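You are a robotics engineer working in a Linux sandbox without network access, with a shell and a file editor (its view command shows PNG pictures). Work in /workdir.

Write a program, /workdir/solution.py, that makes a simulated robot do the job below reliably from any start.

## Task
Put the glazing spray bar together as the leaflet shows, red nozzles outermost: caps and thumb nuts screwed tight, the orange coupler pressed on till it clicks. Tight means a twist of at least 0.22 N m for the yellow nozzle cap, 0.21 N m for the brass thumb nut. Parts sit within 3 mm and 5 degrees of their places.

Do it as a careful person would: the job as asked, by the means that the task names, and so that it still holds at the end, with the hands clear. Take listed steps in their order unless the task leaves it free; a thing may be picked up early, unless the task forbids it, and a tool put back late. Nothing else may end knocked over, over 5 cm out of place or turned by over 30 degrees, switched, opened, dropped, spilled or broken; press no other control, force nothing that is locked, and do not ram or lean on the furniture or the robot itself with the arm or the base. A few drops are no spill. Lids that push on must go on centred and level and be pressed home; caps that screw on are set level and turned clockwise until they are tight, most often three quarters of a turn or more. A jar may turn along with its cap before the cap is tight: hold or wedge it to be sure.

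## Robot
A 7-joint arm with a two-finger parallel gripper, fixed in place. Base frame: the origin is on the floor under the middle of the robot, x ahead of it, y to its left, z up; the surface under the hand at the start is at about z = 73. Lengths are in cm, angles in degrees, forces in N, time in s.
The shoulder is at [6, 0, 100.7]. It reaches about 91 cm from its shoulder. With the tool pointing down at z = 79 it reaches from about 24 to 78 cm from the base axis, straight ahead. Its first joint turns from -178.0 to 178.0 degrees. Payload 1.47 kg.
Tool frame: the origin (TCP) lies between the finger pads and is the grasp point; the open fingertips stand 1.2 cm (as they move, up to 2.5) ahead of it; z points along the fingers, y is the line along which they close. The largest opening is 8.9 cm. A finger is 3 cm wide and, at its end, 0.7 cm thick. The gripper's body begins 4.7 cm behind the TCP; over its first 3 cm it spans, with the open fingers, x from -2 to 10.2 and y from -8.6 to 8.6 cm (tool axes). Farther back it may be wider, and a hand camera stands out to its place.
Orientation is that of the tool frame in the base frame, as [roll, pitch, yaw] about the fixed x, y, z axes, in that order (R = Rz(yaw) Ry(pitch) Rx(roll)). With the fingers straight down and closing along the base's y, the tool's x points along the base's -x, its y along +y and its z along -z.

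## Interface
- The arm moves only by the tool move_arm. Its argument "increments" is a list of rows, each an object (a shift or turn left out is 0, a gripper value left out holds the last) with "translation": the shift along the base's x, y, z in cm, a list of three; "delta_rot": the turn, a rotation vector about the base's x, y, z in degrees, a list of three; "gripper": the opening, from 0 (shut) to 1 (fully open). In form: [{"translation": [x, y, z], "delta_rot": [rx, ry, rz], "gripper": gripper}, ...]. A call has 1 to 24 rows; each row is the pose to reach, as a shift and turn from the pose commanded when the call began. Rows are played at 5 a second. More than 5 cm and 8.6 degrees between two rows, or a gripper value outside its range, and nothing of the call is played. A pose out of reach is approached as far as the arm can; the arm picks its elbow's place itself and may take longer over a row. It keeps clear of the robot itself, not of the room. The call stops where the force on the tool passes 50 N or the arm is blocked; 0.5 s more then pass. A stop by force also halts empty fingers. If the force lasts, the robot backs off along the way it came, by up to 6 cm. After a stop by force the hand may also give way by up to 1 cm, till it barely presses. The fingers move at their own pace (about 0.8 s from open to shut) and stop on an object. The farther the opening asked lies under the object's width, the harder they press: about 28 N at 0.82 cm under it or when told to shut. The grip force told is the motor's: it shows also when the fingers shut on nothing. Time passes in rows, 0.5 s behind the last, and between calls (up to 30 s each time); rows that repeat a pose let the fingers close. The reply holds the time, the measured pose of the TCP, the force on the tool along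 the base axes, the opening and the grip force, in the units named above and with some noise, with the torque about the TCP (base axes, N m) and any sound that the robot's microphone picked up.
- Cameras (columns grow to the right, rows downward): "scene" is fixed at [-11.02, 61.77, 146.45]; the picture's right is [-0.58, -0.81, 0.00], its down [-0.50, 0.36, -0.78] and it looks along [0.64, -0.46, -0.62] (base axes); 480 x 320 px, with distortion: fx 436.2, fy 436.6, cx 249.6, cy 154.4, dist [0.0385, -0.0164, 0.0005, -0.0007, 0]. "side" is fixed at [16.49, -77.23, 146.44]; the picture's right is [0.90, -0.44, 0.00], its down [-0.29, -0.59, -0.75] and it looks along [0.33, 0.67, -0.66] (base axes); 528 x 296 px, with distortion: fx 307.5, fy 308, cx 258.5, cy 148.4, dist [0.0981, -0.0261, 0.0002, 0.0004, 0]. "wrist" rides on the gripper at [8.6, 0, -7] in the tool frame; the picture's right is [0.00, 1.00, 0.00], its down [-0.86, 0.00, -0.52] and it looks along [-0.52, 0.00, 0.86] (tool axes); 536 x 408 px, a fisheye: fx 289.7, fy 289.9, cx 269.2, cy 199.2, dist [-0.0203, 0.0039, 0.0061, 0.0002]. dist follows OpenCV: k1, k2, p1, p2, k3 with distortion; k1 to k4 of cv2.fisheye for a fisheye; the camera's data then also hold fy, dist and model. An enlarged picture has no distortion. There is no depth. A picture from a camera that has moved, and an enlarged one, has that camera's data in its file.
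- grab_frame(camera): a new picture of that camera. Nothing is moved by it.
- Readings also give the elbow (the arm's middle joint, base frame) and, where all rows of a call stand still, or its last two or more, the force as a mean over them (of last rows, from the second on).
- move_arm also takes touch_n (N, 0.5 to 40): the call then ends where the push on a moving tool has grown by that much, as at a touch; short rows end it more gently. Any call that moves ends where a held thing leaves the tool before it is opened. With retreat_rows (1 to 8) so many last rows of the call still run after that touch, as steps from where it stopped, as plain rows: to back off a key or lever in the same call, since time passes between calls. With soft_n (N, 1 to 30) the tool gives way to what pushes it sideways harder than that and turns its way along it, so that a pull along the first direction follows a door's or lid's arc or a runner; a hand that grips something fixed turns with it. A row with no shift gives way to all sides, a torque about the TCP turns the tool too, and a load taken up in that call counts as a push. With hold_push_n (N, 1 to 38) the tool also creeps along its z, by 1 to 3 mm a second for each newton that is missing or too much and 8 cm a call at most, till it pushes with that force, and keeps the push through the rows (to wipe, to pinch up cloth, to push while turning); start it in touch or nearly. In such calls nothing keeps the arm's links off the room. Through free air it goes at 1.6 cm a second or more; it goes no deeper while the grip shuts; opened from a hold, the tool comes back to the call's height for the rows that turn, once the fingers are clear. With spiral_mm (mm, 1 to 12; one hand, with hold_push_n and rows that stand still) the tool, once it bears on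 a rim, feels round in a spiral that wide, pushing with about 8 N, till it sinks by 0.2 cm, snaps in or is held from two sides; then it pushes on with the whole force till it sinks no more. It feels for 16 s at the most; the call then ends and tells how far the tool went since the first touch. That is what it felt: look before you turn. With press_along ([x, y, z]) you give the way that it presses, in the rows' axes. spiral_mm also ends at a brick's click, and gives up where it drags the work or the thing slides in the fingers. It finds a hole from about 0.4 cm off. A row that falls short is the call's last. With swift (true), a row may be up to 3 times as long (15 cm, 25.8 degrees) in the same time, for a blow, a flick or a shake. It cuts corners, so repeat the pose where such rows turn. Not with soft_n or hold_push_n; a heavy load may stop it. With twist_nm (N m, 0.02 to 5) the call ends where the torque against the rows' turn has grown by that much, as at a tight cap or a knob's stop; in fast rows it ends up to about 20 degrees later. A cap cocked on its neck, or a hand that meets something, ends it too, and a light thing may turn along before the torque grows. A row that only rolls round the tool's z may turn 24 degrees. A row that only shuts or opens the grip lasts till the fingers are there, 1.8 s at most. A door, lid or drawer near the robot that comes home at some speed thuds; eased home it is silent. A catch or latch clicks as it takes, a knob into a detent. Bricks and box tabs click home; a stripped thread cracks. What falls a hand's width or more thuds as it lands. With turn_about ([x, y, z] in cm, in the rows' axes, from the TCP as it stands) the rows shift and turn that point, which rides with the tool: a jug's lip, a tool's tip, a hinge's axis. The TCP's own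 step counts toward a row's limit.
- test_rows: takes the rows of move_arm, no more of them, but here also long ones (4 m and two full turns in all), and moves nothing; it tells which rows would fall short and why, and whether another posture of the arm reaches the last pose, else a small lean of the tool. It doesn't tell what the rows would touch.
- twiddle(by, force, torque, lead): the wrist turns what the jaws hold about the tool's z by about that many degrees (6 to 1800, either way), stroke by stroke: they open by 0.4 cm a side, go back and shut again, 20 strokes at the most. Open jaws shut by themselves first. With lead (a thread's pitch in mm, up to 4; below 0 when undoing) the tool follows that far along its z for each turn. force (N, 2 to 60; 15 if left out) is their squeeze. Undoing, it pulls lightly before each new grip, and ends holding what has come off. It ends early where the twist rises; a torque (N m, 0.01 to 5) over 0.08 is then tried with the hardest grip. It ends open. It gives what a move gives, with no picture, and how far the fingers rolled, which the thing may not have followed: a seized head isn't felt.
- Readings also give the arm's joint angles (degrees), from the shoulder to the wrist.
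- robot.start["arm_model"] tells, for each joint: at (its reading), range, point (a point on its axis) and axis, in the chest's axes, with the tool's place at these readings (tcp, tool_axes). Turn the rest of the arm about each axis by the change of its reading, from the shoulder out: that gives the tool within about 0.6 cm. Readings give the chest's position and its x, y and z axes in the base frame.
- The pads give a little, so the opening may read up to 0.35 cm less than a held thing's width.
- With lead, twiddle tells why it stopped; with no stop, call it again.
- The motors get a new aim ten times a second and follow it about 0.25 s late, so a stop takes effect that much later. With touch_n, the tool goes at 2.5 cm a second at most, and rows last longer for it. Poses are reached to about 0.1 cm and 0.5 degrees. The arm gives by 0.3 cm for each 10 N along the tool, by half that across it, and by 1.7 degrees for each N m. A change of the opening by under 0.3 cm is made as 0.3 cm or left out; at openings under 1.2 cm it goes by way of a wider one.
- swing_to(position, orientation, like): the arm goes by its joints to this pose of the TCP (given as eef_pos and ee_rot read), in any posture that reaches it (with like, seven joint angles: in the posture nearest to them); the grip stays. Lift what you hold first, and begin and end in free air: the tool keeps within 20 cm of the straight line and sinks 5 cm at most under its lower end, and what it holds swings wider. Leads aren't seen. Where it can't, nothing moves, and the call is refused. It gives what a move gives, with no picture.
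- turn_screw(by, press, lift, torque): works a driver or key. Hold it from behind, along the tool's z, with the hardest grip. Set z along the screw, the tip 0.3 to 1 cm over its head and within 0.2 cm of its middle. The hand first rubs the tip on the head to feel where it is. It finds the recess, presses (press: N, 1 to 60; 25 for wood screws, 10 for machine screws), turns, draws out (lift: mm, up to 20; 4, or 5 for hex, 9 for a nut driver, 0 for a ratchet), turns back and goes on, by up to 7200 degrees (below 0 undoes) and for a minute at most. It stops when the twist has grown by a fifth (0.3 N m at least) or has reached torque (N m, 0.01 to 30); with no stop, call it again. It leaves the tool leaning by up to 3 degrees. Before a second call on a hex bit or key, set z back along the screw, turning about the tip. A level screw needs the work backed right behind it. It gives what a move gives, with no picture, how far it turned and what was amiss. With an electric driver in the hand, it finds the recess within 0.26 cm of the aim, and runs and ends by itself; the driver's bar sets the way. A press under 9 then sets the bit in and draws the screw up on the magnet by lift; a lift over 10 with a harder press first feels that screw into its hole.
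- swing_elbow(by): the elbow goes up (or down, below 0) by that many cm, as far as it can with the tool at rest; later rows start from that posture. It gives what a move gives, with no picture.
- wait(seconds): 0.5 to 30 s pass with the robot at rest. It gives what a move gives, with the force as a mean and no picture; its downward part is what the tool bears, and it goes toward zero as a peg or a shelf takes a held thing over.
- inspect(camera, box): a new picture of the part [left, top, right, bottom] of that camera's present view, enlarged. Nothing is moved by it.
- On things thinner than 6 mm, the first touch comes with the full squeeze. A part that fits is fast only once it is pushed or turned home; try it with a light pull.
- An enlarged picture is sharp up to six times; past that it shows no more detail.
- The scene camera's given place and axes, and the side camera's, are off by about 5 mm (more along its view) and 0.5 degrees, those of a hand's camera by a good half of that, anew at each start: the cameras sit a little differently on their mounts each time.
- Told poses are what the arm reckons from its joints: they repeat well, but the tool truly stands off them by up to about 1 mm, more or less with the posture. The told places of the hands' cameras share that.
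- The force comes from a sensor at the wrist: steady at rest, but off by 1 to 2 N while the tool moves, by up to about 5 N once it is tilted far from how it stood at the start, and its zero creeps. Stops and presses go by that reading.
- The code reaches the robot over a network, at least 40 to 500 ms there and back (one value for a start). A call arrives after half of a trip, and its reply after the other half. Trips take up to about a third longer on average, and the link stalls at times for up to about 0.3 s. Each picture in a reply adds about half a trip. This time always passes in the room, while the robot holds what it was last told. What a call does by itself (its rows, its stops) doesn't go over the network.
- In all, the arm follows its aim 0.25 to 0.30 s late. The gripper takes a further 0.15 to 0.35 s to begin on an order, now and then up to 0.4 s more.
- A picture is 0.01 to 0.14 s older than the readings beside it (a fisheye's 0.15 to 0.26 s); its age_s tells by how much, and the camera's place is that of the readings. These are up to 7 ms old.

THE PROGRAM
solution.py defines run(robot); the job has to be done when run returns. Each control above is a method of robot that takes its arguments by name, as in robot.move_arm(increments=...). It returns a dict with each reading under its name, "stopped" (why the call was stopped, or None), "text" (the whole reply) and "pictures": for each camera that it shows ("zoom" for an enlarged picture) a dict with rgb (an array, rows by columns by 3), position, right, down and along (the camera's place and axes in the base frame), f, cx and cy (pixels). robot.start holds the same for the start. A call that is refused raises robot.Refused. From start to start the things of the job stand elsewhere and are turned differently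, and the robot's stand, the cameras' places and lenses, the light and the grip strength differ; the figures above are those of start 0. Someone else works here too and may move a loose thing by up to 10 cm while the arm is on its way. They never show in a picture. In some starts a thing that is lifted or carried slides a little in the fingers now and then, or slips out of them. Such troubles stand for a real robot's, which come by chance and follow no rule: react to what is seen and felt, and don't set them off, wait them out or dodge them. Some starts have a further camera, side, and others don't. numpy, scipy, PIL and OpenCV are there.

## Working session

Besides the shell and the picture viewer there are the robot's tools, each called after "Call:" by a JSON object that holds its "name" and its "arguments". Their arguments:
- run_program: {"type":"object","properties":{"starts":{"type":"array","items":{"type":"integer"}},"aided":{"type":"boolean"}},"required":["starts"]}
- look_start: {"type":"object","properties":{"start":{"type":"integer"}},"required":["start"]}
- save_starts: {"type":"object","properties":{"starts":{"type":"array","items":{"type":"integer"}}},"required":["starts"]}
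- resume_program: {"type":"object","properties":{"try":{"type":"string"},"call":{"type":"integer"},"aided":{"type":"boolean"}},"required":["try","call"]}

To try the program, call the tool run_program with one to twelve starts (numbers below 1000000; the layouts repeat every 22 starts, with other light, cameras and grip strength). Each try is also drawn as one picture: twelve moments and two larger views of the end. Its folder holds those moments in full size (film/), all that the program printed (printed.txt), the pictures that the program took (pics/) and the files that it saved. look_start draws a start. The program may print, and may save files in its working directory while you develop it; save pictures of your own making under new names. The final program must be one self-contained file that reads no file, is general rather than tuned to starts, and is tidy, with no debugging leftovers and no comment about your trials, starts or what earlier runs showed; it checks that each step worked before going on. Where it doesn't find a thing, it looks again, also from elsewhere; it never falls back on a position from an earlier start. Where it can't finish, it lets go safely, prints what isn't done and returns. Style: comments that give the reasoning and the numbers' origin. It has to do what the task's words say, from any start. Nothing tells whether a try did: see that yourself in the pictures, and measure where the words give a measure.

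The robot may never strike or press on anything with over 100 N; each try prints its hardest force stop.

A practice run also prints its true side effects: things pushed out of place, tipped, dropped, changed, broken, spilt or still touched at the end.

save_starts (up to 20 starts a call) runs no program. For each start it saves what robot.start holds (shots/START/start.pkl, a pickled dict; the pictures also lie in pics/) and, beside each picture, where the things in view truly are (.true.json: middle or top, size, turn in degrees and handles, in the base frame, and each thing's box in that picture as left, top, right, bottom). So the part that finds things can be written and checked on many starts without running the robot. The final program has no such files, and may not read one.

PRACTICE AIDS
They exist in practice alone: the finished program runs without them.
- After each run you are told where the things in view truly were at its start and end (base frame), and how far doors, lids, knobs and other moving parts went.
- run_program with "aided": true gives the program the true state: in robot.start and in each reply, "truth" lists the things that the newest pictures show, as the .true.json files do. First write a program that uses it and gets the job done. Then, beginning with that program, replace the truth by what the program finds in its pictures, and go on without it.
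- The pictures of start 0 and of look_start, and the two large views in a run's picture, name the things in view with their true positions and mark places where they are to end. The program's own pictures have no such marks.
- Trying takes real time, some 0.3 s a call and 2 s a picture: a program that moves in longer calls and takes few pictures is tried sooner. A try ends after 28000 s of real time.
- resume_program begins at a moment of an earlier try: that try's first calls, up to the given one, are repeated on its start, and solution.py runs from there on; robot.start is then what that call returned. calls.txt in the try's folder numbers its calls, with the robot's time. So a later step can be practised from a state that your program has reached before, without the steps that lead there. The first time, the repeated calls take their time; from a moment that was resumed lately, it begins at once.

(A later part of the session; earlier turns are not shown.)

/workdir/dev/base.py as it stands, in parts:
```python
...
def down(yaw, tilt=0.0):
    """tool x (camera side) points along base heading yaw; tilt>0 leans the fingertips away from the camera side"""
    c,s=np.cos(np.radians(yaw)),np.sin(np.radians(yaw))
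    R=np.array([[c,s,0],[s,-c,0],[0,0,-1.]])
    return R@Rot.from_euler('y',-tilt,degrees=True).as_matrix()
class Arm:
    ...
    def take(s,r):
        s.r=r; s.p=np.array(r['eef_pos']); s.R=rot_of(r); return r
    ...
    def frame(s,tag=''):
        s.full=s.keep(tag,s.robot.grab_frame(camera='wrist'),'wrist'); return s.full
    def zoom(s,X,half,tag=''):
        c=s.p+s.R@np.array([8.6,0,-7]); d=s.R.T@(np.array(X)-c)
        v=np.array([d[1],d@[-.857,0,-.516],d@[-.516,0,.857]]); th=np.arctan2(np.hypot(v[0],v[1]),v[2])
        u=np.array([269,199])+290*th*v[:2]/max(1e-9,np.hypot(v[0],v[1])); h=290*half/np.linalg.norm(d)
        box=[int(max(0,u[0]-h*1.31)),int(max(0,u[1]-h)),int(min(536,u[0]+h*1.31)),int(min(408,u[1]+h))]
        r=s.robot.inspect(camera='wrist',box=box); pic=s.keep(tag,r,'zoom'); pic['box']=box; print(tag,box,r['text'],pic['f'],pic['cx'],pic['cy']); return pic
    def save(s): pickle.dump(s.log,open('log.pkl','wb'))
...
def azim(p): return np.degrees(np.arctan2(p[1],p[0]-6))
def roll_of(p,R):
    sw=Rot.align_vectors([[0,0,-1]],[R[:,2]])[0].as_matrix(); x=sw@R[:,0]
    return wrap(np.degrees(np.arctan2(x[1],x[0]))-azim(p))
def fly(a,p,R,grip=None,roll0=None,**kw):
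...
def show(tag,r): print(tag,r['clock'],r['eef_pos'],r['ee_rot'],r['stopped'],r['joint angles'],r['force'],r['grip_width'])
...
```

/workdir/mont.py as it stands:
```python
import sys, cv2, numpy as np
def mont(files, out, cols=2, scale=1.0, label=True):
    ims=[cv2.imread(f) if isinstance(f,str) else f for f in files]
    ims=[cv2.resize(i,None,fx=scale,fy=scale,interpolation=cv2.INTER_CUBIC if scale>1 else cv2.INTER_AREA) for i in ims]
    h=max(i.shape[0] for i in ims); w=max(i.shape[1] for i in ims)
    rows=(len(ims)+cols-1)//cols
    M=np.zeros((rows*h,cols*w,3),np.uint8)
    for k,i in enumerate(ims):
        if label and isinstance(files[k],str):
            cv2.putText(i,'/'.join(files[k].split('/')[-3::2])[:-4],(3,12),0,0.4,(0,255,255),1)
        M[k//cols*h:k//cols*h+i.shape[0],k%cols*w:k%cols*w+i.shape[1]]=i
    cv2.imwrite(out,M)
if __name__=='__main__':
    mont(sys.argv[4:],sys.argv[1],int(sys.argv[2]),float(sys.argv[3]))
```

```bash
cd /workdir; grep -v "times; it" runs/004_start0/printed.txt | sed 's/stopped in row.*tool got/TOUCH/' | cut -c1-170 | head -62; python3 - <<'E'
import pickle,cv2,glob
from mont import mont
L=pickle.load(open('runs/004_start0/log.pkl','rb'))
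print([(i,p['tag']) for i,p in enumerate(L)])
ims=[]
for i,p in enumerate(L):
    if i<22 and i not in (10,14,18): continue
    if p['tag'] in('shut','w2'):continue
    im=cv2.cvtColor(p['rgb'],cv2.COLOR_RGB2BGR); cv2.putText(im,str(i)+p['tag'],(3,20),0,.7,(0,255,255)); ims.append(im)
mont(ims,'tmp/a.png',4,.7)
E
```

```text
roll 3.1 [48.44, 1.71, 107.03] [179.9, 0.1, 92.0] None [66.9, -20.5, -54.2, 110.9, -16.9, 81.7, -75.1] [0.3, -0.4, -0.1] 8.88
elbow 4.3 [48.45, 1.69, 107.03] [179.9, 0.1, 92.1] None [59.1, -17.4, -48.8, 111.1, -13.3, 80.7, -78.3] [-0.1, 0.0, 0.0] 8.88
clock: 4.3
eef_pos: [48.45, 1.69, 107.03]
ee_rot: [179.9, 0.1, 92.1]
force: [-0.1, 0.0, 0.0]
wrist_torque: [0.0, -0.01, 0.02]
grip_width: 8.88
grip_force: 0.1
joint angles: [59.1, -17.4, -48.8, 111.1, -13.3, 80.7, -78.3]
elbow: [6.61, -6.69, 129.69]
out of reach, approached as far as the arm can: row 1
chest position: [0.01, 0.01, 100.71]
chest axes: [[1.0, 0.0, 0.0], [0.0, 1.0, 0.0], [0.0, 0.0, 1.0]]
ring 8.3 [57.75, -14.47, 84.51] [180.0, 0.0, 124.4] None [28.0, 30.3, -49.1, 109.5, 28.5, 53.2, -159.3] [0.3, -0.2, -0.1] 8.88
ring 13.1 [57.66, -14.5, 84.49] [-179.8, 0.1, 54.3] None [37.4, 38.5, -61.9, 108.3, 40.0, 58.6, -96.4] [-0.1, 0.0, -0.2] 8.88
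ring 18.0 [57.71, -14.46, 84.51] [180.0, 0.0, -15.5] None [42.9, 47.7, -71.7, 107.3, 50.7, 65.1, -32.6] [0.4, -0.1, -0.1] 8.88
ring 22.8 [57.71, -14.48, 84.53] [179.9, 0.5, -85.6] None [45.3, 57.0, -79.3, 106.0, 60.0, 72.9, 32.8] [0.4, 0.1, -0.2] 8.88
ring 27.7 [57.69, -14.49, 84.52] [-180.0, 0.0, -155.8] None [46.8, 64.6, -84.8, 105.6, 66.5, 78.8, 100.5] [0.1, -0.2, 0.0] 8.88
ring 31.4 [57.8, -14.49, 94.52] [-180.0, -0.1, -155.8] None [46.8, 59.4, -93.7, 98.4, 59.1, 88.9, 103.4] [0.3, 0.1, 0.1] 8.88
ring 36.2 [59.6, -7.99, 93.03] [180.0, -25.3, -105.9] None [59.6, 67.4, -91.2, 95.8, 43.4, 80.5, 72.0] [0.3, -0.2, 0.1] 8.88
ring 45.3 [55.82, -21.12, 93.04] [-179.8, -25.0, 74.1] None [7.0, 28.9, -49.3, 95.8, 44.6, 81.2, -128.6] [-0.1, 0.1, -0.1] 8.88
ring 49.7 [58.66, -11.21, 87.9] [179.9, 19.9, 74.4] None [46.8, 36.7, -61.1, 105.9, 14.1, 57.5, -91.6] [0.1, -0.2, 0.1] 8.88
port 54.8 [57.99, -5.51, 83.28] [180.0, 0.0, 133.8] None [31.1, 25.3, -40.1, 114.1, 21.7, 48.1, -154.8] [0.0, -0.3, 0.0] 8.88
port 58.3 [58.04, 0.18, 83.28] [179.8, 0.0, 140.1] None [34.4, 23.8, -36.8, 115.0, 19.4, 47.1, -153.4] [0.1, -0.2, -0.1] 8.88
port 61.7 [57.95, 6.22, 83.21] [179.7, 0.0, 146.9] None [39.1, 23.8, -34.7, 114.4, 18.7, 47.1, -153.1] [0.1, 0.1, 0.0] 8.88
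port 65.1 [58.07, 12.27, 83.41] [-179.9, -0.1, 153.1] None [43.6, 25.6, -33.2, 111.0, 18.3, 48.8, -152.3] [0.1, 0.0, -0.1] 8.88
port 75.8 [58.03, 12.23, 83.19] [179.7, 0.0, -106.7] None [72.8, 52.1, -73.7, 107.7, 55.7, 66.9, 84.8] [0.3, 0.2, -0.2] 8.88
port 79.2 [57.96, 6.14, 83.29] [-179.7, -0.2, -113.4] None [69.2, 52.1, -75.7, 110.6, 56.3, 66.2, 84.2] [0.1, 0.0, 0.0] 8.88
port 82.6 [58.0, 0.16, 83.31] [-179.7, -0.3, -119.8] None [63.6, 52.8, -76.7, 111.3, 57.0, 66.7, 83.5] [0.4, 0.0, -0.1] 8.88
port 86.2 [57.92, -5.58, 83.32] [179.9, -0.1, -126.0] None [56.4, 52.5, -76.1, 110.6, 56.7, 67.0, 83.6] [0.1, 0.0, 0.0] 8.88
stud 89.8 [51.75, -14.45, 84.04] [-179.9, 0.0, -137.4] None [54.4, 50.8, -82.7, 120.3, 57.3, 66.0, 81.2] [0.2, -0.1, -0.2] 8.88
stud 93.4 [63.59, -14.65, 84.1] [179.9, 0.3, -134.4] None [34.9, 58.3, -71.1, 91.5, 57.5, 73.3, 88.2] [0.1, -0.2, -0.1] 8.88
stud 103.5 [51.7, -14.41, 83.99] [179.9, 0.3, 102.3] None [27.2, 16.9, -46.0, 124.5, 17.0, 44.6, -132.0] [0.0, -0.2, -0.1] 8.88
stud 107.1 [63.71, -14.63, 84.11] [180.0, -0.2, 105.7] None [16.0, 37.9, -37.9, 93.8, 26.7, 57.8, -136.3] [0.2, -0.3, -0.1] 8.88
cover 112.4 [48.66, -23.39, 79.89] [-179.7, 20.4, 59.6] None [31.8, 34.7, -55.9, 121.7, 12.2, 42.2, -88.7] [0.5, -0.1, 0.1] 8.88
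cover 121.7 [47.76, -24.75, 85.12] [179.8, 0.2, -120.7] None [40.3, 50.3, -83.2, 118.3, 55.8, 67.8, 52.1] [0.3, -0.1, 0.0] 8.88
nut 130.6 [59.98, -46.03, 82.14] [177.5, 29.0, 42.6] None [-23.2, 79.3, -42.6, 23.4, 12.9, 85.9, -79.3] [0.7, -0.2, 0.1] 8.88
filter 137.5 [44.15, -8.79, 79.19] [-179.7, 25.0, 124.9] None [37.1, 2.2, -49.2, 152.7, -64.8, 17.1, -75.3] [0.2, -0.1, 0.4] 8.88
cap 143.9 [44.06, 8.59, 78.78] [-180.0, 28.1, 150.2] None [47.8, 2.7, -33.6, 152.4, -76.1, 18.3, -63.6] [0.1, -0.4, 0.1] 8.88
green 148.9 [35.92, 17.03, 78.49] [-179.9, 29.9, 167.1] None [51.9, -4.3, -19.3, 160.1, -85.6, 22.3, -53.9] [0.4, -0.4, 0.1] 8.88
strainer 155.4 [52.73, 52.54, 78.67] [179.9, 30.0, 176.9] None [63.7, 49.5, -13.8, 82.7, -26.4, 35.5, -100.9] [0.2, -0.4, -0.3] 8.88
strainer 161.8 [55.35, 52.44, 78.45] [180.0, 0.0, 176.6] None [46.0, 70.6, 2.2, 36.0, -2.1, 73.5, -129.2] [0.5, -0.1, -0.5] 8.88
red 169.2 [70.22, 18.41, 78.7] [-179.8, 20.1, 145.1] None [32.0, 44.7, -15.4, 89.0, -10.1, 36.8, -115.5] [0.3, -0.2, 0.1] 8.88
touch 8.9 182.2 [36.03, 0.04, 74.18] [179.9, 0.2, 90.0] TOUCH [30.0, 1.5, -29.2, 163.5, 2.1, 15.0, -91.3] [0.4, 0.0, 0.5] 8.88
   rest 183.4 [36.02, 0.04, 74.18] [179.9, 0.2, 90.0] None [30.0, 1.5, -29.2, 163.5, 2.1, 15.0, -91.3] [0.3, 0.1, 0.2] 8.88
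touch 7.0 189.8 [36.0, 0.05, 74.82] [179.9, 0.2, 90.0] TOUCH [30.0, -0.5, -30.1, 163.7, -1.5, 16.7, -88.7] [0.4, 0.0, 0.0] 7.0
   rest 191.0 [36.02, 0.05, 74.82] [179.9, 0.2, 90.0] None [30.0, -0.5, -30.1, 163.6, -1.5, 16.7, -88.7] [0.2, 0.1, 0.3] 7.0
touch 5.0 196.4 [35.99, -0.04, 75.24] [179.9, 0.2, 90.0] TOUCH [29.5, -1.8, -30.4, 163.7, -3.6, 17.8, -87.4] [0.1, 0.1, 0.5] 5.0
   rest 197.6 [36.0, -0.05, 75.24] [179.9, 0.2, 90.0] None [29.5, -1.8, -30.4, 163.7, -3.6, 17.8, -87.4] [0.3, 0.0, 0.2] 5.0
touch 3.5 202.9 [35.98, -0.03, 75.44] [180.0, -0.5, 90.0] TOUCH [29.6, -2.3, -30.6, 163.6, -2.2, 18.4, -88.9] [0.5, 0.1, 0.3] 3.48
   rest 204.1 [35.98, -0.03, 75.44] [180.0, -0.5, 90.0] None [29.6, -2.4, -30.6, 163.6, -2.2, 18.4, -89.0] [0.3, -0.1, 0.1] 3.48
touch 2.0 209.3 [36.01, 0.07, 75.49] [179.9, 0.2, 90.0] TOUCH [29.2, -2.5, -30.0, 163.6, -4.5, 18.4, -86.6] [0.6, -0.3, 1.3] 2.0
   rest 210.6 [36.01, 0.07, 75.49] [179.9, 0.2, 90.0] None [29.2, -2.5, -30.0, 163.6, -4.5, 18.4, -86.6] [0.7, -0.4, 1.2] 2.0
touch 1.2 215.5 [36.02, -0.04, 75.48] [-179.7, -0.1, 90.0] TOUCH [29.2, -2.3, -30.2, 163.3, -3.2, 19.0, -87.9] [0.2, -0.1, 0.5] 1.2
   rest 216.7 [36.01, -0.04, 75.48] [-179.7, -0.1, 90.0] None [29.3, -2.3, -30.2, 163.3, -3.2, 19.0, -87.9] [0.2, -0.1, 0.1] 1.2
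touch 0.0 222.1 [36.01, 0.02, 75.4] [179.9, 0.2, 90.1] TOUCH [29.1, -2.2, -30.0, 163.6, -4.1, 18.2, -87.0] [0.3, -0.1, 0.0] 0.0
clock: 222.1
eef_pos: [36.01, 0.02, 75.4]
ee_rot: [179.9, 0.2, 90.1]
force: [0.3, -0.1, 0.0]
wrist_torque: [0.02, 0.03, 0.01]
[(0, 'ring'), (1, 'ring'), (2, 'ring'), (3, 'ring'), (4, 'ring'), (5, 'ring'), (6, 'ring'), (7, 'ring'), (8, 'ring'), (9, 'barfull'), (10, 'port'), (11, 'port'), (12, 'port'), (13, 'port'), (14, 'port'), (15, 'port'), (16, 'port'), (17, 'port'), (18, 'stud'), (19, 'stud'), (20, 'stud'), (21, 'stud'), (22, 'cover'), (23, 'cover'), (24, 'nut'), (25, 'nutfull'), (26, 'filter'), (27, 'cap'), (28, 'green'), (29, 'strainer'), (30, 'strainer'), (31, 'red'), (32, 'shut'), (33, 'w2'), (34, 'w2z')]
```

View /workdir/tmp/a.png

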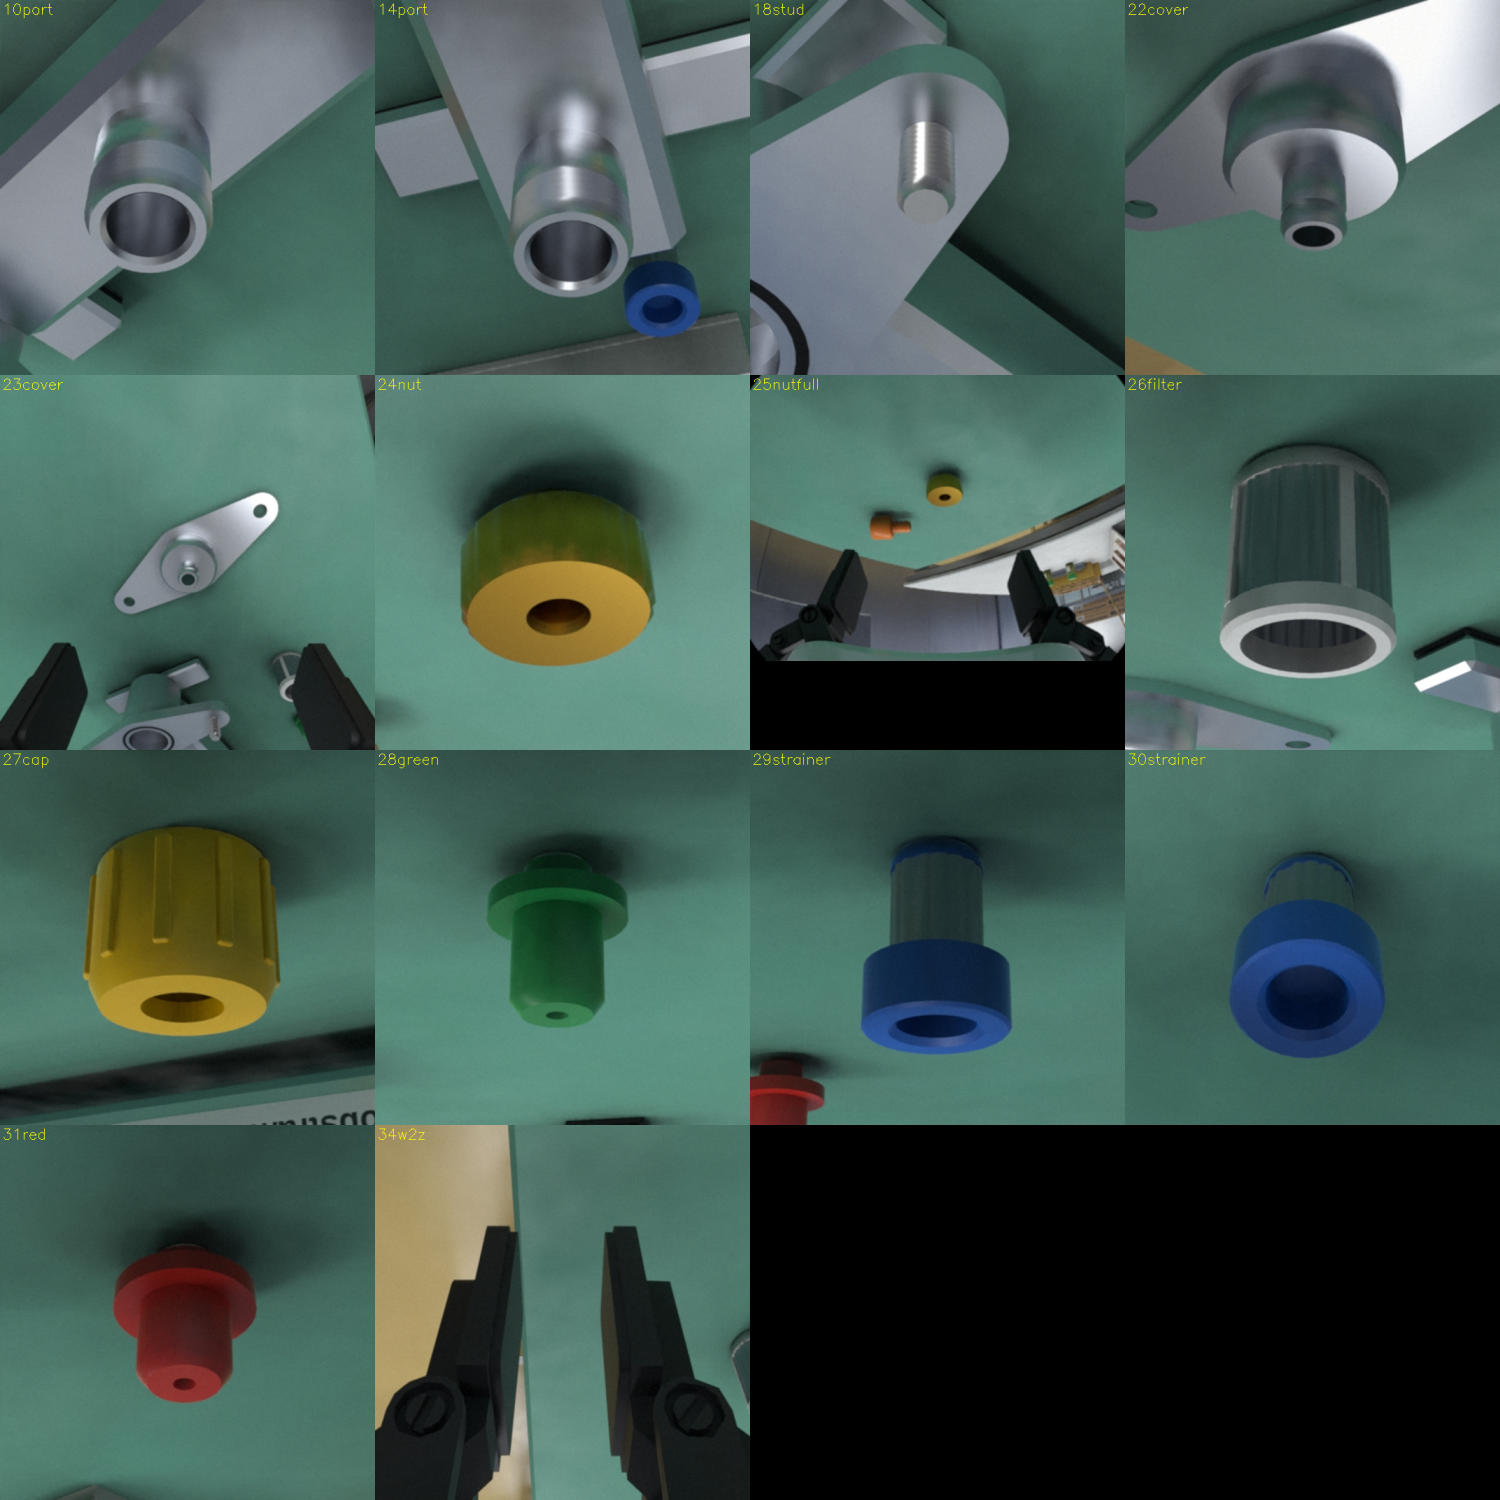

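```bash
cd /workdir
cat > dev/geo.py <<'E'
import numpy as np, cv2, pickle
from scipy.spatial.transform import Rotation as Rot
from scipy.optimize import least_squares
def cam(p,he):
    A=np.array([p['right'],p['down'],p['along']]).T
    u,_,v=np.linalg.svd(A);A=u@v
    return p['position']+A@he[:3], A@Rot.from_rotvec(he[3:6]).as_matrix()
def proj(p,he,X):
    c,A=cam(p,he); v=(X-c)@A
    return v[...,:2]/v[...,2:]*p['f']+[p['cx'],p['cy']]
def circ(c,r,n=72):
    t=np.arange(n)*2*np.pi/n
    return np.array(c)+r*np.c_[np.cos(t),np.sin(t),0*t]
def samp(im,P):
    return cv2.remap(im,P[...,0].astype('f4'),P[...,1].astype('f4'),cv2.INTER_LINEAR,borderMode=cv2.BORDER_REPLICATE)
def edges(p,U,N,w,sign=0):
    im=cv2.GaussianBlur(p['rgb'].astype('f4'),(0,0),1.)
    s=np.arange(-w,w+.01,.5); pr=samp(im,U[:,None]+N[:,None]*s[None,:,None])
    g=np.gradient(pr,axis=1)
    g=np.linalg.norm(g,axis=2) if sign==0 else sign*g.sum(2)
    k=np.clip(g.argmax(1),1,len(s)-2); i=np.arange(len(U)); a,b,c=g[i,k-1],g[i,k],g[i,k+1]
    d=s[k]+.5*np.clip(.5*(a-c)/np.minimum(a-2*b+c,-1e-6),-1,1)
    return U+N*d[:,None],b
def normals(U):
    T=np.roll(U,-1,0)-np.roll(U,1,0); N=np.c_[T[:,1],-T[:,0]]; N/=np.linalg.norm(N,axis=1)[:,None]
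    return N*np.sign(((U-U.mean(0))*N).sum())
def back(p,he,U,z):
    c,A=cam(p,he); d=np.c_[(U-[p['cx'],p['cy']])/p['f'],np.ones(len(U))]@A.T
    return c+d*((z-c[2])/d[:,2:])
E
cat > dev/cal1.py <<'E'
import sys; sys.path+=['dev','.']
from geo import *
from mont import mont
L=pickle.load(open('runs/004_start0/log.pkl','rb'))
V=L[:9]; obs=[]
for p in V:
    g=cv2.cvtColor(p['rgb'],cv2.COLOR_RGB2GRAY); m=(cv2.GaussianBlur(g,(0,0),1)<75).astype('u1')
    cs,h=cv2.findContours(m,cv2.RETR_CCOMP,cv2.CHAIN_APPROX_NONE)
    k=max([i for i in range(len(cs)) if h[0,i,3]>=0],key=lambda i:cv2.contourArea(cs[i]))
    o=[]
    for c,sg in ((cs[k],-1),(cs[h[0,k,3]],1)):
        e=cv2.fitEllipse(c); t=np.arange(72)*np.pi/36; a=np.radians(e[2])
        U=np.array(e[0])+np.c_[np.cos(t)*e[1][0]/2,np.sin(t)*e[1][1]/2]@np.array([[np.cos(a),np.sin(a)],[-np.sin(a),np.cos(a)]])
        o.append(edges(p,U,normals(U),4,sg)[0])
    obs.append(o)
def res(x,idx):
    out=[]
    for i in idx:
        for U,r in zip(obs[i],x[9:11]):
            X=back(V[i],x[:6],U,x[8]); out.append(np.hypot(*(X[:,:2]-x[6:8]).T)-r)
    return np.concatenate(out)
for idx in (range(9),range(6),[0,1,2,3,4]):
    s=least_squares(res,np.r_[np.zeros(6),57.7,-14.5,78.5,2,2.2],args=(idx,),loss='soft_l1',f_scale=.02); x=s.x
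    print(x[:3].round(3),np.degrees(x[3:6]).round(3),x[6:].round(3),res(x,idx).std())
    if len(idx)==9:
        np.save('tmp/he0.npy',x[:6])
        for i in idx:
            q=least_squares(lambda y:res(np.r_[x[:6],y,x[9:]],[i]),x[6:9]); print(i,(q.x-x[6:9]).round(3),res(np.r_[x[:6],q.x,x[9:]],[i]).std().round(4))
p=V[0]; A=np.array([p['right'],p['down'],p['along']]).T
print(np.mean([p['R'].T@(p['position']-p['p']) for p in L],0), np.mean([p['R'].T@np.array([p['right'],p['down'],p['along']]).T for p in L],0).T)
E
python3 dev/cal1.py; python3 - <<'E'
import pickle,numpy as np
from scipy.spatial.transform import Rotation as Rot
for s in range(12):
    st=pickle.load(open(f'/workdir/shots/{s}/start.pkl','rb')); p=st['pictures']['wrist']; R=Rot.from_euler('xyz',st['ee_rot'],degrees=True).as_matrix()
    print(s,(R.T@(p['position']-st['eef_pos'])).round(2),(R.T@p['along']).round(3),(R.T@p['right']).round(3),p['f'],p['cx'],p['cy'],p['rgb'].shape)
E
```

```text
[ 0.628 -0.007  0.172] [ 0.059 -2.08   3.283] [ 57.657 -14.739  79.118   1.916   2.143] 0.027907053180845028
0 [-0.006  0.005 -0.017] 0.0031
1 [0.024 0.025 0.026] 0.0042
2 [-0.007 -0.062  0.005] 0.0043
3 [ 0.032  0.019 -0.019] 0.0042
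4 [ 0.048  0.011 -0.026] 0.0035
5 [-0.05   0.006 -0.052] 0.0028
6 [0.003 0.016 0.046] 0.0032
7 [-0.014  0.005 -0.068] 0.0027
8 [0.017 0.032 0.06 ] 0.0194
[-0.74   0.426 -0.478] [-0.224  2.671 -4.941] [ 57.721 -14.733  80.055   1.901   2.127] 0.023041567117827115
[0.474 4.563 3.315] [-0.064 -4.736  6.591] [ 57.7   -14.558  86.64    0.68    0.761] 0.0171876775416551
[ 8.63378335  0.02627938 -6.91618413] [[ 7.63657638e-04  1.00000063e+00  7.43901004e-04]
 [-8.55983489e-01  1.04131920e-03 -5.17005708e-01]
 [-5.17016788e-01 -2.33855240e-04  8.55981383e-01]]
0 [ 8.57  0.04 -6.91] [-0.516 -0.001  0.857] [-0.     1.     0.001] 289.7 269.2 199.2 (408, 536, 3)
1 [ 8.66  0.07 -6.91] [-0.517 -0.003  0.856] [-0.     1.     0.003] 289.7 269.2 199.2 (408, 536, 3)
2 [ 8.66 -0.06 -6.89] [-0.518  0.002  0.856] [ 0.002  1.    -0.001] 289.7 269.2 199.2 (408, 536, 3)
3 [ 8.64 -0.08 -6.9 ] [-0.516  0.     0.857] [0.002 1.    0.001] 289.7 269.2 199.2 (408, 536, 3)
4 [ 8.59 -0.06 -6.88] [-0.518 -0.001  0.855] [0.001 1.    0.002] 289.7 269.2 199.2 (408, 536, 3)
5 [ 8.63  0.04 -6.9 ] [-0.517 -0.001  0.856] [-0.     1.     0.002] 289.7 269.2 199.2 (408, 536, 3)
6 [ 8.66  0.03 -6.95] [-0.518 -0.002  0.855] [-0.002  1.     0.002] 289.7 269.2 199.2 (408, 536, 3)
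7 [ 8.61 -0.04 -6.91] [-0.518 -0.002  0.856] [0.    1.    0.002] 289.7 269.2 199.2 (408, 536, 3)
8 [ 8.61  0.03 -6.94] [-0.518 -0.001  0.856] [-0.001  1.     0.001] 289.7 269.2 199.2 (408, 536, 3)
9 [ 8.57 -0.05 -6.93] [-0.516 -0.001  0.857] [-0.001  1.     0.001] 289.7 269.2 199.2 (408, 536, 3)
10 [ 8.66  0.04 -6.92] [-0.517  0.002  0.856] [ 0.002  1.    -0.001] 289.7 269.2 199.2 (408, 536, 3)
11 [ 8.59  0.06 -6.9 ] [-0.517  0.     0.856] [-0.     1.    -0.001] 289.7 269.2 199.2 (408, 536, 3)
```

```bash
cd /workdir; cat > dev/meas.py <<'E'
import sys; sys.path+=['dev','.']
from geo import *
from mont import mont
L=pickle.load(open('runs/004_start0/log.pkl','rb')); L3=pickle.load(open('runs/003_start0/log.pkl','rb'))
exec(open('dev/cal1.py').read().split('def res')[0].split("mont\n")[1])
# port rims: dark bore seed, then the outer and inner edge of the top face
def ell(e,s=1):
    t=np.arange(72)*np.pi/36; a=np.radians(e[2])
    return np.array(e[0])+s*np.c_[np.cos(t)*e[1][0]/2,np.sin(t)*e[1][1]/2]@np.array([[np.cos(a),np.sin(a)],[-np.sin(a),np.cos(a)]])
def grab(p,he,c,r,rng=60):
    im=cv2.GaussianBlur(p['rgb'].astype('f4').mean(2),(0,0),1.5); gx=cv2.Sobel(im,-1,1,0)/8; gy=cv2.Sobel(im,-1,0,1)/8
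    best=(-1,)
    for s in np.arange(.85,1.16,.02):
        U=proj(p,he,circ(c,r*s)); N=normals(U)
        o=np.stack(np.meshgrid(np.arange(-rng,rng+1,2),np.arange(-rng,rng+1,2)),-1).reshape(-1,1,2)
        P=U+o; sc=np.clip(-(samp(gx,P)*N[:,0]+samp(gy,P)*N[:,1]),-3,3).mean(1)
        if sc.max()>best[0]: best=(sc.max(),P[sc.argmax()],N)
    U=best[1]
    for w in (4,2):
        E,g=edges(p,U,normals(U),w,-1); U=ell(cv2.fitEllipse(E.astype('f4')))
    return E
he=np.zeros(6)
ys=[-5.5,.2,6.2,12.2,12.2,6.2,.2,-5.5]; ids=[0,1,2,3,3,2,1,0]
pobs=[grab(p,he,[58,y,79.5],1.0) for p,y in zip(L[10:18],ys)]
sobs=[grab(p,he,[x,-14.6,80.7],.3) for p,x in zip(L[18:22],(51.7,63.7,51.7,63.7))]
ims=[]
for p,E in zip(L[10:22],pobs+sobs):
    im=p['rgb'][...,::-1].copy()
    for u in E: cv2.circle(im,tuple(u.round().astype(int)),2,(0,0,255),-1)
    ims.append(im)
mont(ims,'tmp/a.png',6,.45)
def res(x):
    he=x[:6]; out=[]; sh=x[31:].reshape(-1,3); k=0
    def one(p,U,c,r):
        X=back(p,he,U,c[2]); out.append((np.hypot(*(X[:,:2]-c[:2]).T)-r)/.02)
    for i in range(9):
        for U,r in zip(obs[i],x[9:11]): one(V[i],U,x[6:9]+sh[k],r)
        k+=1
    for p,U,j in zip(L[10:18],pobs,ids): one(p,U,np.r_[x[11+2*j:13+2*j],x[19]]+sh[k],x[20]); k+=1
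    for p,U,j in zip(L[18:22],sobs,(0,1,0,1)): one(p,U,np.r_[x[21+2*j:23+2*j],x[25]]+sh[k],x[26]); k+=1
    return np.concatenate(out+[he[:3]/.3,he[3:]/.005,sh.ravel()/.04,x[27:31]])
x0=np.r_[np.zeros(6),57.7,-14.7,79.1,1.9,2.14,58,-5.5,58,.2,58,6.2,58,12.2,79.5,1,51.7,-14.4,63.7,-14.6,80.7,.3,np.zeros(4+63)]
s=least_squares(res,x0,loss='soft_l1'); x=s.x
print('he',x[:3].round(3),np.degrees(x[3:6]).round(3)); print('ring',x[6:11].round(3)); print('ports',x[11:19].round(2),x[19:21].round(3)); print('studs',x[21:27].round(3)); print(x[31:].reshape(-1,3).round(2).T)
np.save('tmp/he0.npy',x[:6])
q=np.array([p['R'].T@(p['position']-p['p']) for p in L]); print(q.std(0))
E
python3 dev/meas.py
```

```text
he [0.067 0.001 0.336] [ 0.188 -0.088 -0.043]
ring [ 57.682 -14.732  79.076   1.899   2.125]
ports [57.79 -6.2  57.88  0.26 57.98  6.74 58.86 12.85] [79.931  1.007]
studs [ 51.643 -14.583  63.794 -14.802  80.577   0.292]
[[ 0.01  0.01 -0.04  0.01  0.05 -0.07 -0.01 -0.03  0.03 -0.01 -0.02 -0.04
   0.6  -0.6   0.04  0.02  0.01  0.03  0.01 -0.03 -0.01]
 [-0.01 -0.   -0.08  0.03  0.03  0.01  0.02 -0.01 -0.01  0.04  0.04  0.06
  -0.47  0.47 -0.06 -0.04 -0.04  0.   -0.03 -0.    0.03]
 [-0.03  0.   -0.01 -0.03 -0.04  0.01  0.11  0.01  0.07  0.03  0.03  0.
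  -2.12 -1.53  0.05 -0.    0.   -0.15  0.01  0.04  0.  ]]
[0.0581385  0.0287155  0.03411636]
```

View /workdir/tmp/a.png

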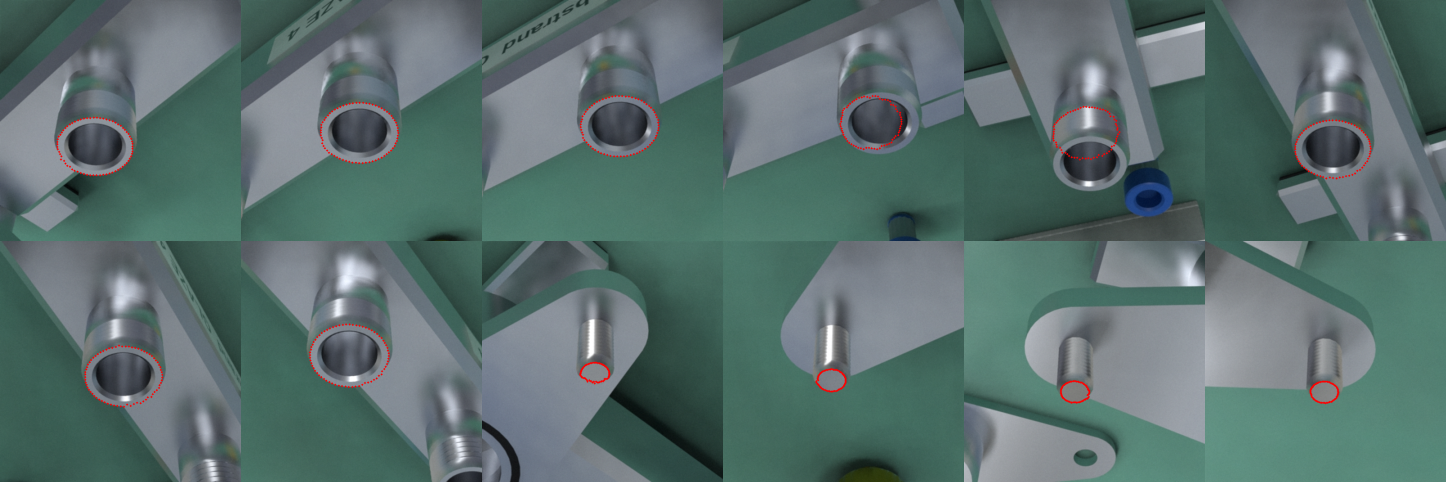

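```bash
cd /workdir
cat >> dev/base.py <<'E'
def fk(m,q):
    T=np.eye(4)
    for a,p,d in zip(m['axis'],m['point'],np.array(q)-m['at']):
        a=np.array(a)/np.linalg.norm(a); M=np.eye(4); M[:3,:3]=Rot.from_rotvec(a*d,degrees=True).as_matrix(); M[:3,3]=p-M[:3,:3]@p; T=T@M
    return T[:3,:3]@m['tcp']+T[:3,3]+[0,0,100.7], T[:3,:3]@np.array(m['tool_axes']).T
def natural(m,p,R):
    from scipy.optimize import least_squares
    q0=np.array([azim(p),10,0,100,0,80,-roll_of(p,R)])
    def f(q):
        a,B=fk(m,q); return np.r_[a-p,30*Rot.from_matrix(B@R.T).as_rotvec(),q[2]]
    return least_squares(f,q0).x
def swing(a,p,R):
    q=natural(a.robot.start['arm_model'],p,R)
    r=a.take(a.robot.swing_to(position=[float(v) for v in p],orientation=[float(v) for v in Rot.from_matrix(R).as_euler('xyz',degrees=True)],like=[float(v) for v in q])); print('like',q.round(1)); return r
E
cat dev/base.py - > solution.py <<'E'
def run(robot):
    a=Arm(robot)
    show('swing',swing(a,a.p,down(90))); print(a.r['text'])
    X=np.array([45,-5,84.]); R=down(90)
    show('fly',fly(a,X,R))
    for i in range(3): show('  w',a.take(robot.wait(seconds=.5)))
    r=robot.inspect(camera='wrist',box=[200,150,300,250]); print(r.keys())
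    tot=np.zeros(3)
    for ax in range(3):
        for d in (.03,.03,.1,.1,-.03,-.03,-.1,-.1,-.1,.5,-.5):
            t=np.zeros(3); t[ax]=d; tot+=t
            r=a.take(robot.move_arm(increments=[{'translation':list(t)}])); p1=a.p; r=a.take(robot.wait(seconds=.5)); print(ax,d,'err',(p1-X-tot).round(2),(a.p-X-tot).round(2),Rot.from_matrix(a.R@R.T).as_rotvec(degrees=True).round(1))
    for ax in range(3):
      tw=np.zeros(3)
      for d in (.2,.2,.2,-.2,-.2,-.2,-.5,.5):
        t=np.zeros(3); t[ax]=d; tw+=t
        r=a.take(robot.move_arm(increments=[{'delta_rot':list(t)}]*2)); print('rot',ax,d,'err',(a.p-X-tot).round(2),(Rot.from_matrix(a.R@R.T).as_rotvec(degrees=True)-tw).round(1))
    ring=np.array([57.7,-14.7,79.1])
    fly(a,[57.7,-14.7,88],down(azim(ring)+140))
    for ro in (140,45,-45,-140):
        show('swing',swing(a,ring+[0,0,6],down(azim(ring)+ro))); a.take(robot.wait(seconds=.5)); a.zoom(ring,3,'ring')
    for ro in (-45,45,140):
        show('fly',fly(a,ring+[0,0,6],down(azim(ring)+ro))); a.take(robot.wait(seconds=.5)); a.zoom(ring,3,'ring')
    for d in ([-8,6,6],[-8,-9,6],[-4,0,16]):
        show('fly',fly(a,ring+d,a.R)); a.take(robot.wait(seconds=.5)); a.zoom(ring,3,'ring')
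    C=np.array([53,-52.5,74.])
    for ro,t in ((90,0),(150,0),(-90,0),(-150,0),(-90,25)):
        show('c',fly(a,[51,-50,82],down(azim(C)+ro,t))); a.take(robot.wait(seconds=.5)); a.zoom(C,4,'coupler')
    a.frame('f')
    a.save()
E
```

```text
(no output)
```

Call:
{"name": "run_program", "arguments": {"starts": [0]}}

```text
start 0: the program ran to its end; ended at 180 s after 144 calls; force stops 0; side effects: none; picture: runs/005_start0/film.png
truly, at the start (base frame, cm): steel spray bar middle [57.9, -0.5, 76.8], turned -91.0 degrees; blue strainer middle [70.3, 36.4, 74.3], turned 7.0 degrees; red nozzle middle [71.6, 17.5, 74.0], turned -19.0 degrees; blue strainer middle [57.4, 19.9, 74.3], turned -125.0 degrees; green nozzle middle [38.3, 16.5, 74.2], turned 154.0 degrees; blue strainer middle [55.3, 52.4, 74.3], turned 43.0 degrees; green nozzle middle [46.9, -1.6, 74.2], turned 128.0 degrees; blue strainer middle [69.4, 9.6, 74.3], turned -125.0 degrees; red nozzle middle [64.9, 48.3, 74.0], turned -91.0 degrees; white filter middle [45.3, -10.6, 74.7], turned 99.0 degrees; filter cover middle [47.8, -24.8, 74.7], turned -84.0 degrees; yellow nozzle cap middle [45.8, 38.4, 74.4], turned -18.0 degrees; yellow nozzle cap middle [46.2, 7.3, 74.4], turned 161.0 degrees; yellow nozzle cap middle [47.1, 27.2, 74.4], turned 74.0 degrees; yellow nozzle cap middle [82.4, 18.1, 74.4], turned 37.0 degrees; brass thumb nut middle [58.8, -48.5, 73.9], turned -142.0 degrees
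truly, at the end (base frame, cm): steel spray bar middle [57.9, -0.5, 76.8], turned -91.0 degrees; blue strainer middle [70.3, 36.4, 74.3], turned 7.0 degrees; red nozzle middle [71.6, 17.5, 74.0], turned -19.0 degrees; blue strainer middle [57.4, 19.9, 74.3], turned -125.0 degrees; green nozzle middle [38.3, 16.5, 74.2], turned 154.0 degrees; blue strainer middle [55.3, 52.4, 74.3], turned 43.0 degrees; green nozzle middle [46.9, -1.6, 74.2], turned 128.0 degrees; blue strainer middle [69.4, 9.6, 74.3], turned -125.0 degrees; red nozzle middle [64.9, 48.3, 74.0], turned -91.0 degrees; white filter middle [45.3, -10.6, 74.7], turned 99.0 degrees; filter cover middle [47.8, -24.8, 74.7], turned -84.0 degrees; yellow nozzle cap middle [45.8, 38.4, 74.4], turned -18.0 degrees; yellow nozzle cap middle [46.2, 7.3, 74.4], turned 161.0 degrees; yellow nozzle cap middle [47.1, 27.2, 74.4], turned 74.0 degrees; yellow nozzle cap middle [82.4, 18.1, 74.4], turned 37.0 degrees; brass thumb nut middle [58.8, -48.5, 73.9], turned -142.0 degrees
0.2] 8.88
ring [195, 155, 341, 267] 3.52 times; it has an f, cx and cy of its own 1018.7 272.4 223.6
fly 130.4 [57.74, -14.76, 85.14] [179.9, -0.1, -60.8] None [-25.1, 20.8, 10.1, 110.2, -4.9, 49.4, 48.3] [0.4, -0.4, -0.1] 8.88
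ring [196, 156, 341, 268] 3.54 times; it has an f, cx and cy of its own 1025.8 270.6 219.3
fly 135.1 [57.65, -14.71, 85.12] [179.7, 0.2, 29.0] None [-38.7, 22.3, 25.1, 110.3, -12.5, 50.0, -36.2] [0.2, -0.1, -0.2] 8.88
ring [195, 154, 342, 266] 3.49 times; it has an f, cx and cy of its own 1011.8 270.6 227.6
fly 140.2 [57.75, -14.72, 85.12] [-179.4, -0.2, 124.1] None [-52.9, 27.0, 41.6, 108.8, -22.6, 53.1, -124.6] [0.4, -0.1, 0.1] 8.88
ring [196, 154, 342, 266] 3.52 times; it has an f, cx and cy of its own 1019.6 268.5 227.2
fly 143.2 [49.67, -8.74, 85.11] [-179.5, 0.0, 123.9] None [-60.1, 8.2, 49.3, 131.1, -9.4, 44.3, -128.1] [0.3, 0.1, 0.0] 8.88
ring [262, 277, 364, 354] 4.52 times; it has an f, cx and cy of its own 1309.3 36.1 -320.0
fly 147.1 [49.75, -23.61, 85.16] [-179.7, 0.2, 124.2] None [-68.3, 18.1, 42.0, 119.7, -16.8, 47.9, -140.4] [0.1, -0.2, 0.3] 8.88
ring [405, 119, 530, 215] 2.22 times; it has an f, cx and cy of its own 643.9 -328.2 375.4
fly 150.3 [53.63, -14.73, 95.09] [-179.6, 0.2, 124.2] None [-62.7, 9.3, 48.1, 111.9, -8.3, 62.1, -135.1] [0.3, -0.5, -0.3] 8.88
ring [263, 135, 352, 203] 5.75 times; it has an f, cx and cy of its own 1666.3 36.1 449.9
c 155.8 [50.93, -50.08, 81.98] [-179.8, -0.2, 41.9] None [-59.4, 51.4, 18.4, 67.0, -15.6, 64.1, -82.5] [0.2, -0.1, -0.1] 8.88
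coupler [235, 128, 408, 260] 2.82 times; it has an f, cx and cy of its own 816.4 98.8 284.9
c 159.7 [51.1, -49.97, 81.94] [179.8, -0.2, 101.9] None [-65.7, 53.8, 29.7, 66.8, -25.7, 65.8, -137.7] [0.5, 0.1, -0.1] 8.88
coupler [209, 170, 369, 292] 3.12 times; it has an f, cx and cy of its own 903.3 197.6 158.4
c 169.0 [51.02, -50.0, 82.03] [-179.8, 0.0, -138.2] None [-39.1, 50.3, -14.3, 68.1, 12.3, 62.8, 84.2] [0.4, -0.2, -0.2] 8.88
coupler [129, 122, 303, 255] 2.79 times; it has an f, cx and cy of its own 806.9 438.6 302.4
c 173.0 [51.04, -49.97, 81.95] [180.0, 0.0, 162.0] None [-32.8, 52.6, -25.2, 67.2, 22.0, 64.8, 139.6] [0.5, -0.2, 0.0] 8.88
coupler [160, 167, 322, 291] 3.06 times; it has an f, cx and cy of its own 887.0 366.1 166.0
c 177.9 [50.93, -50.0, 81.96] [-180.0, 25.0, -138.5] None [-54.5, 52.9, -2.2, 64.3, 28.6, 68.9, 70.7] [0.2, -0.1, -0.2] 8.88
coupler [108, 68, 305, 218] 2.26 times; it has an f, cx and cy of its own 654.3 448.1 426.3
```

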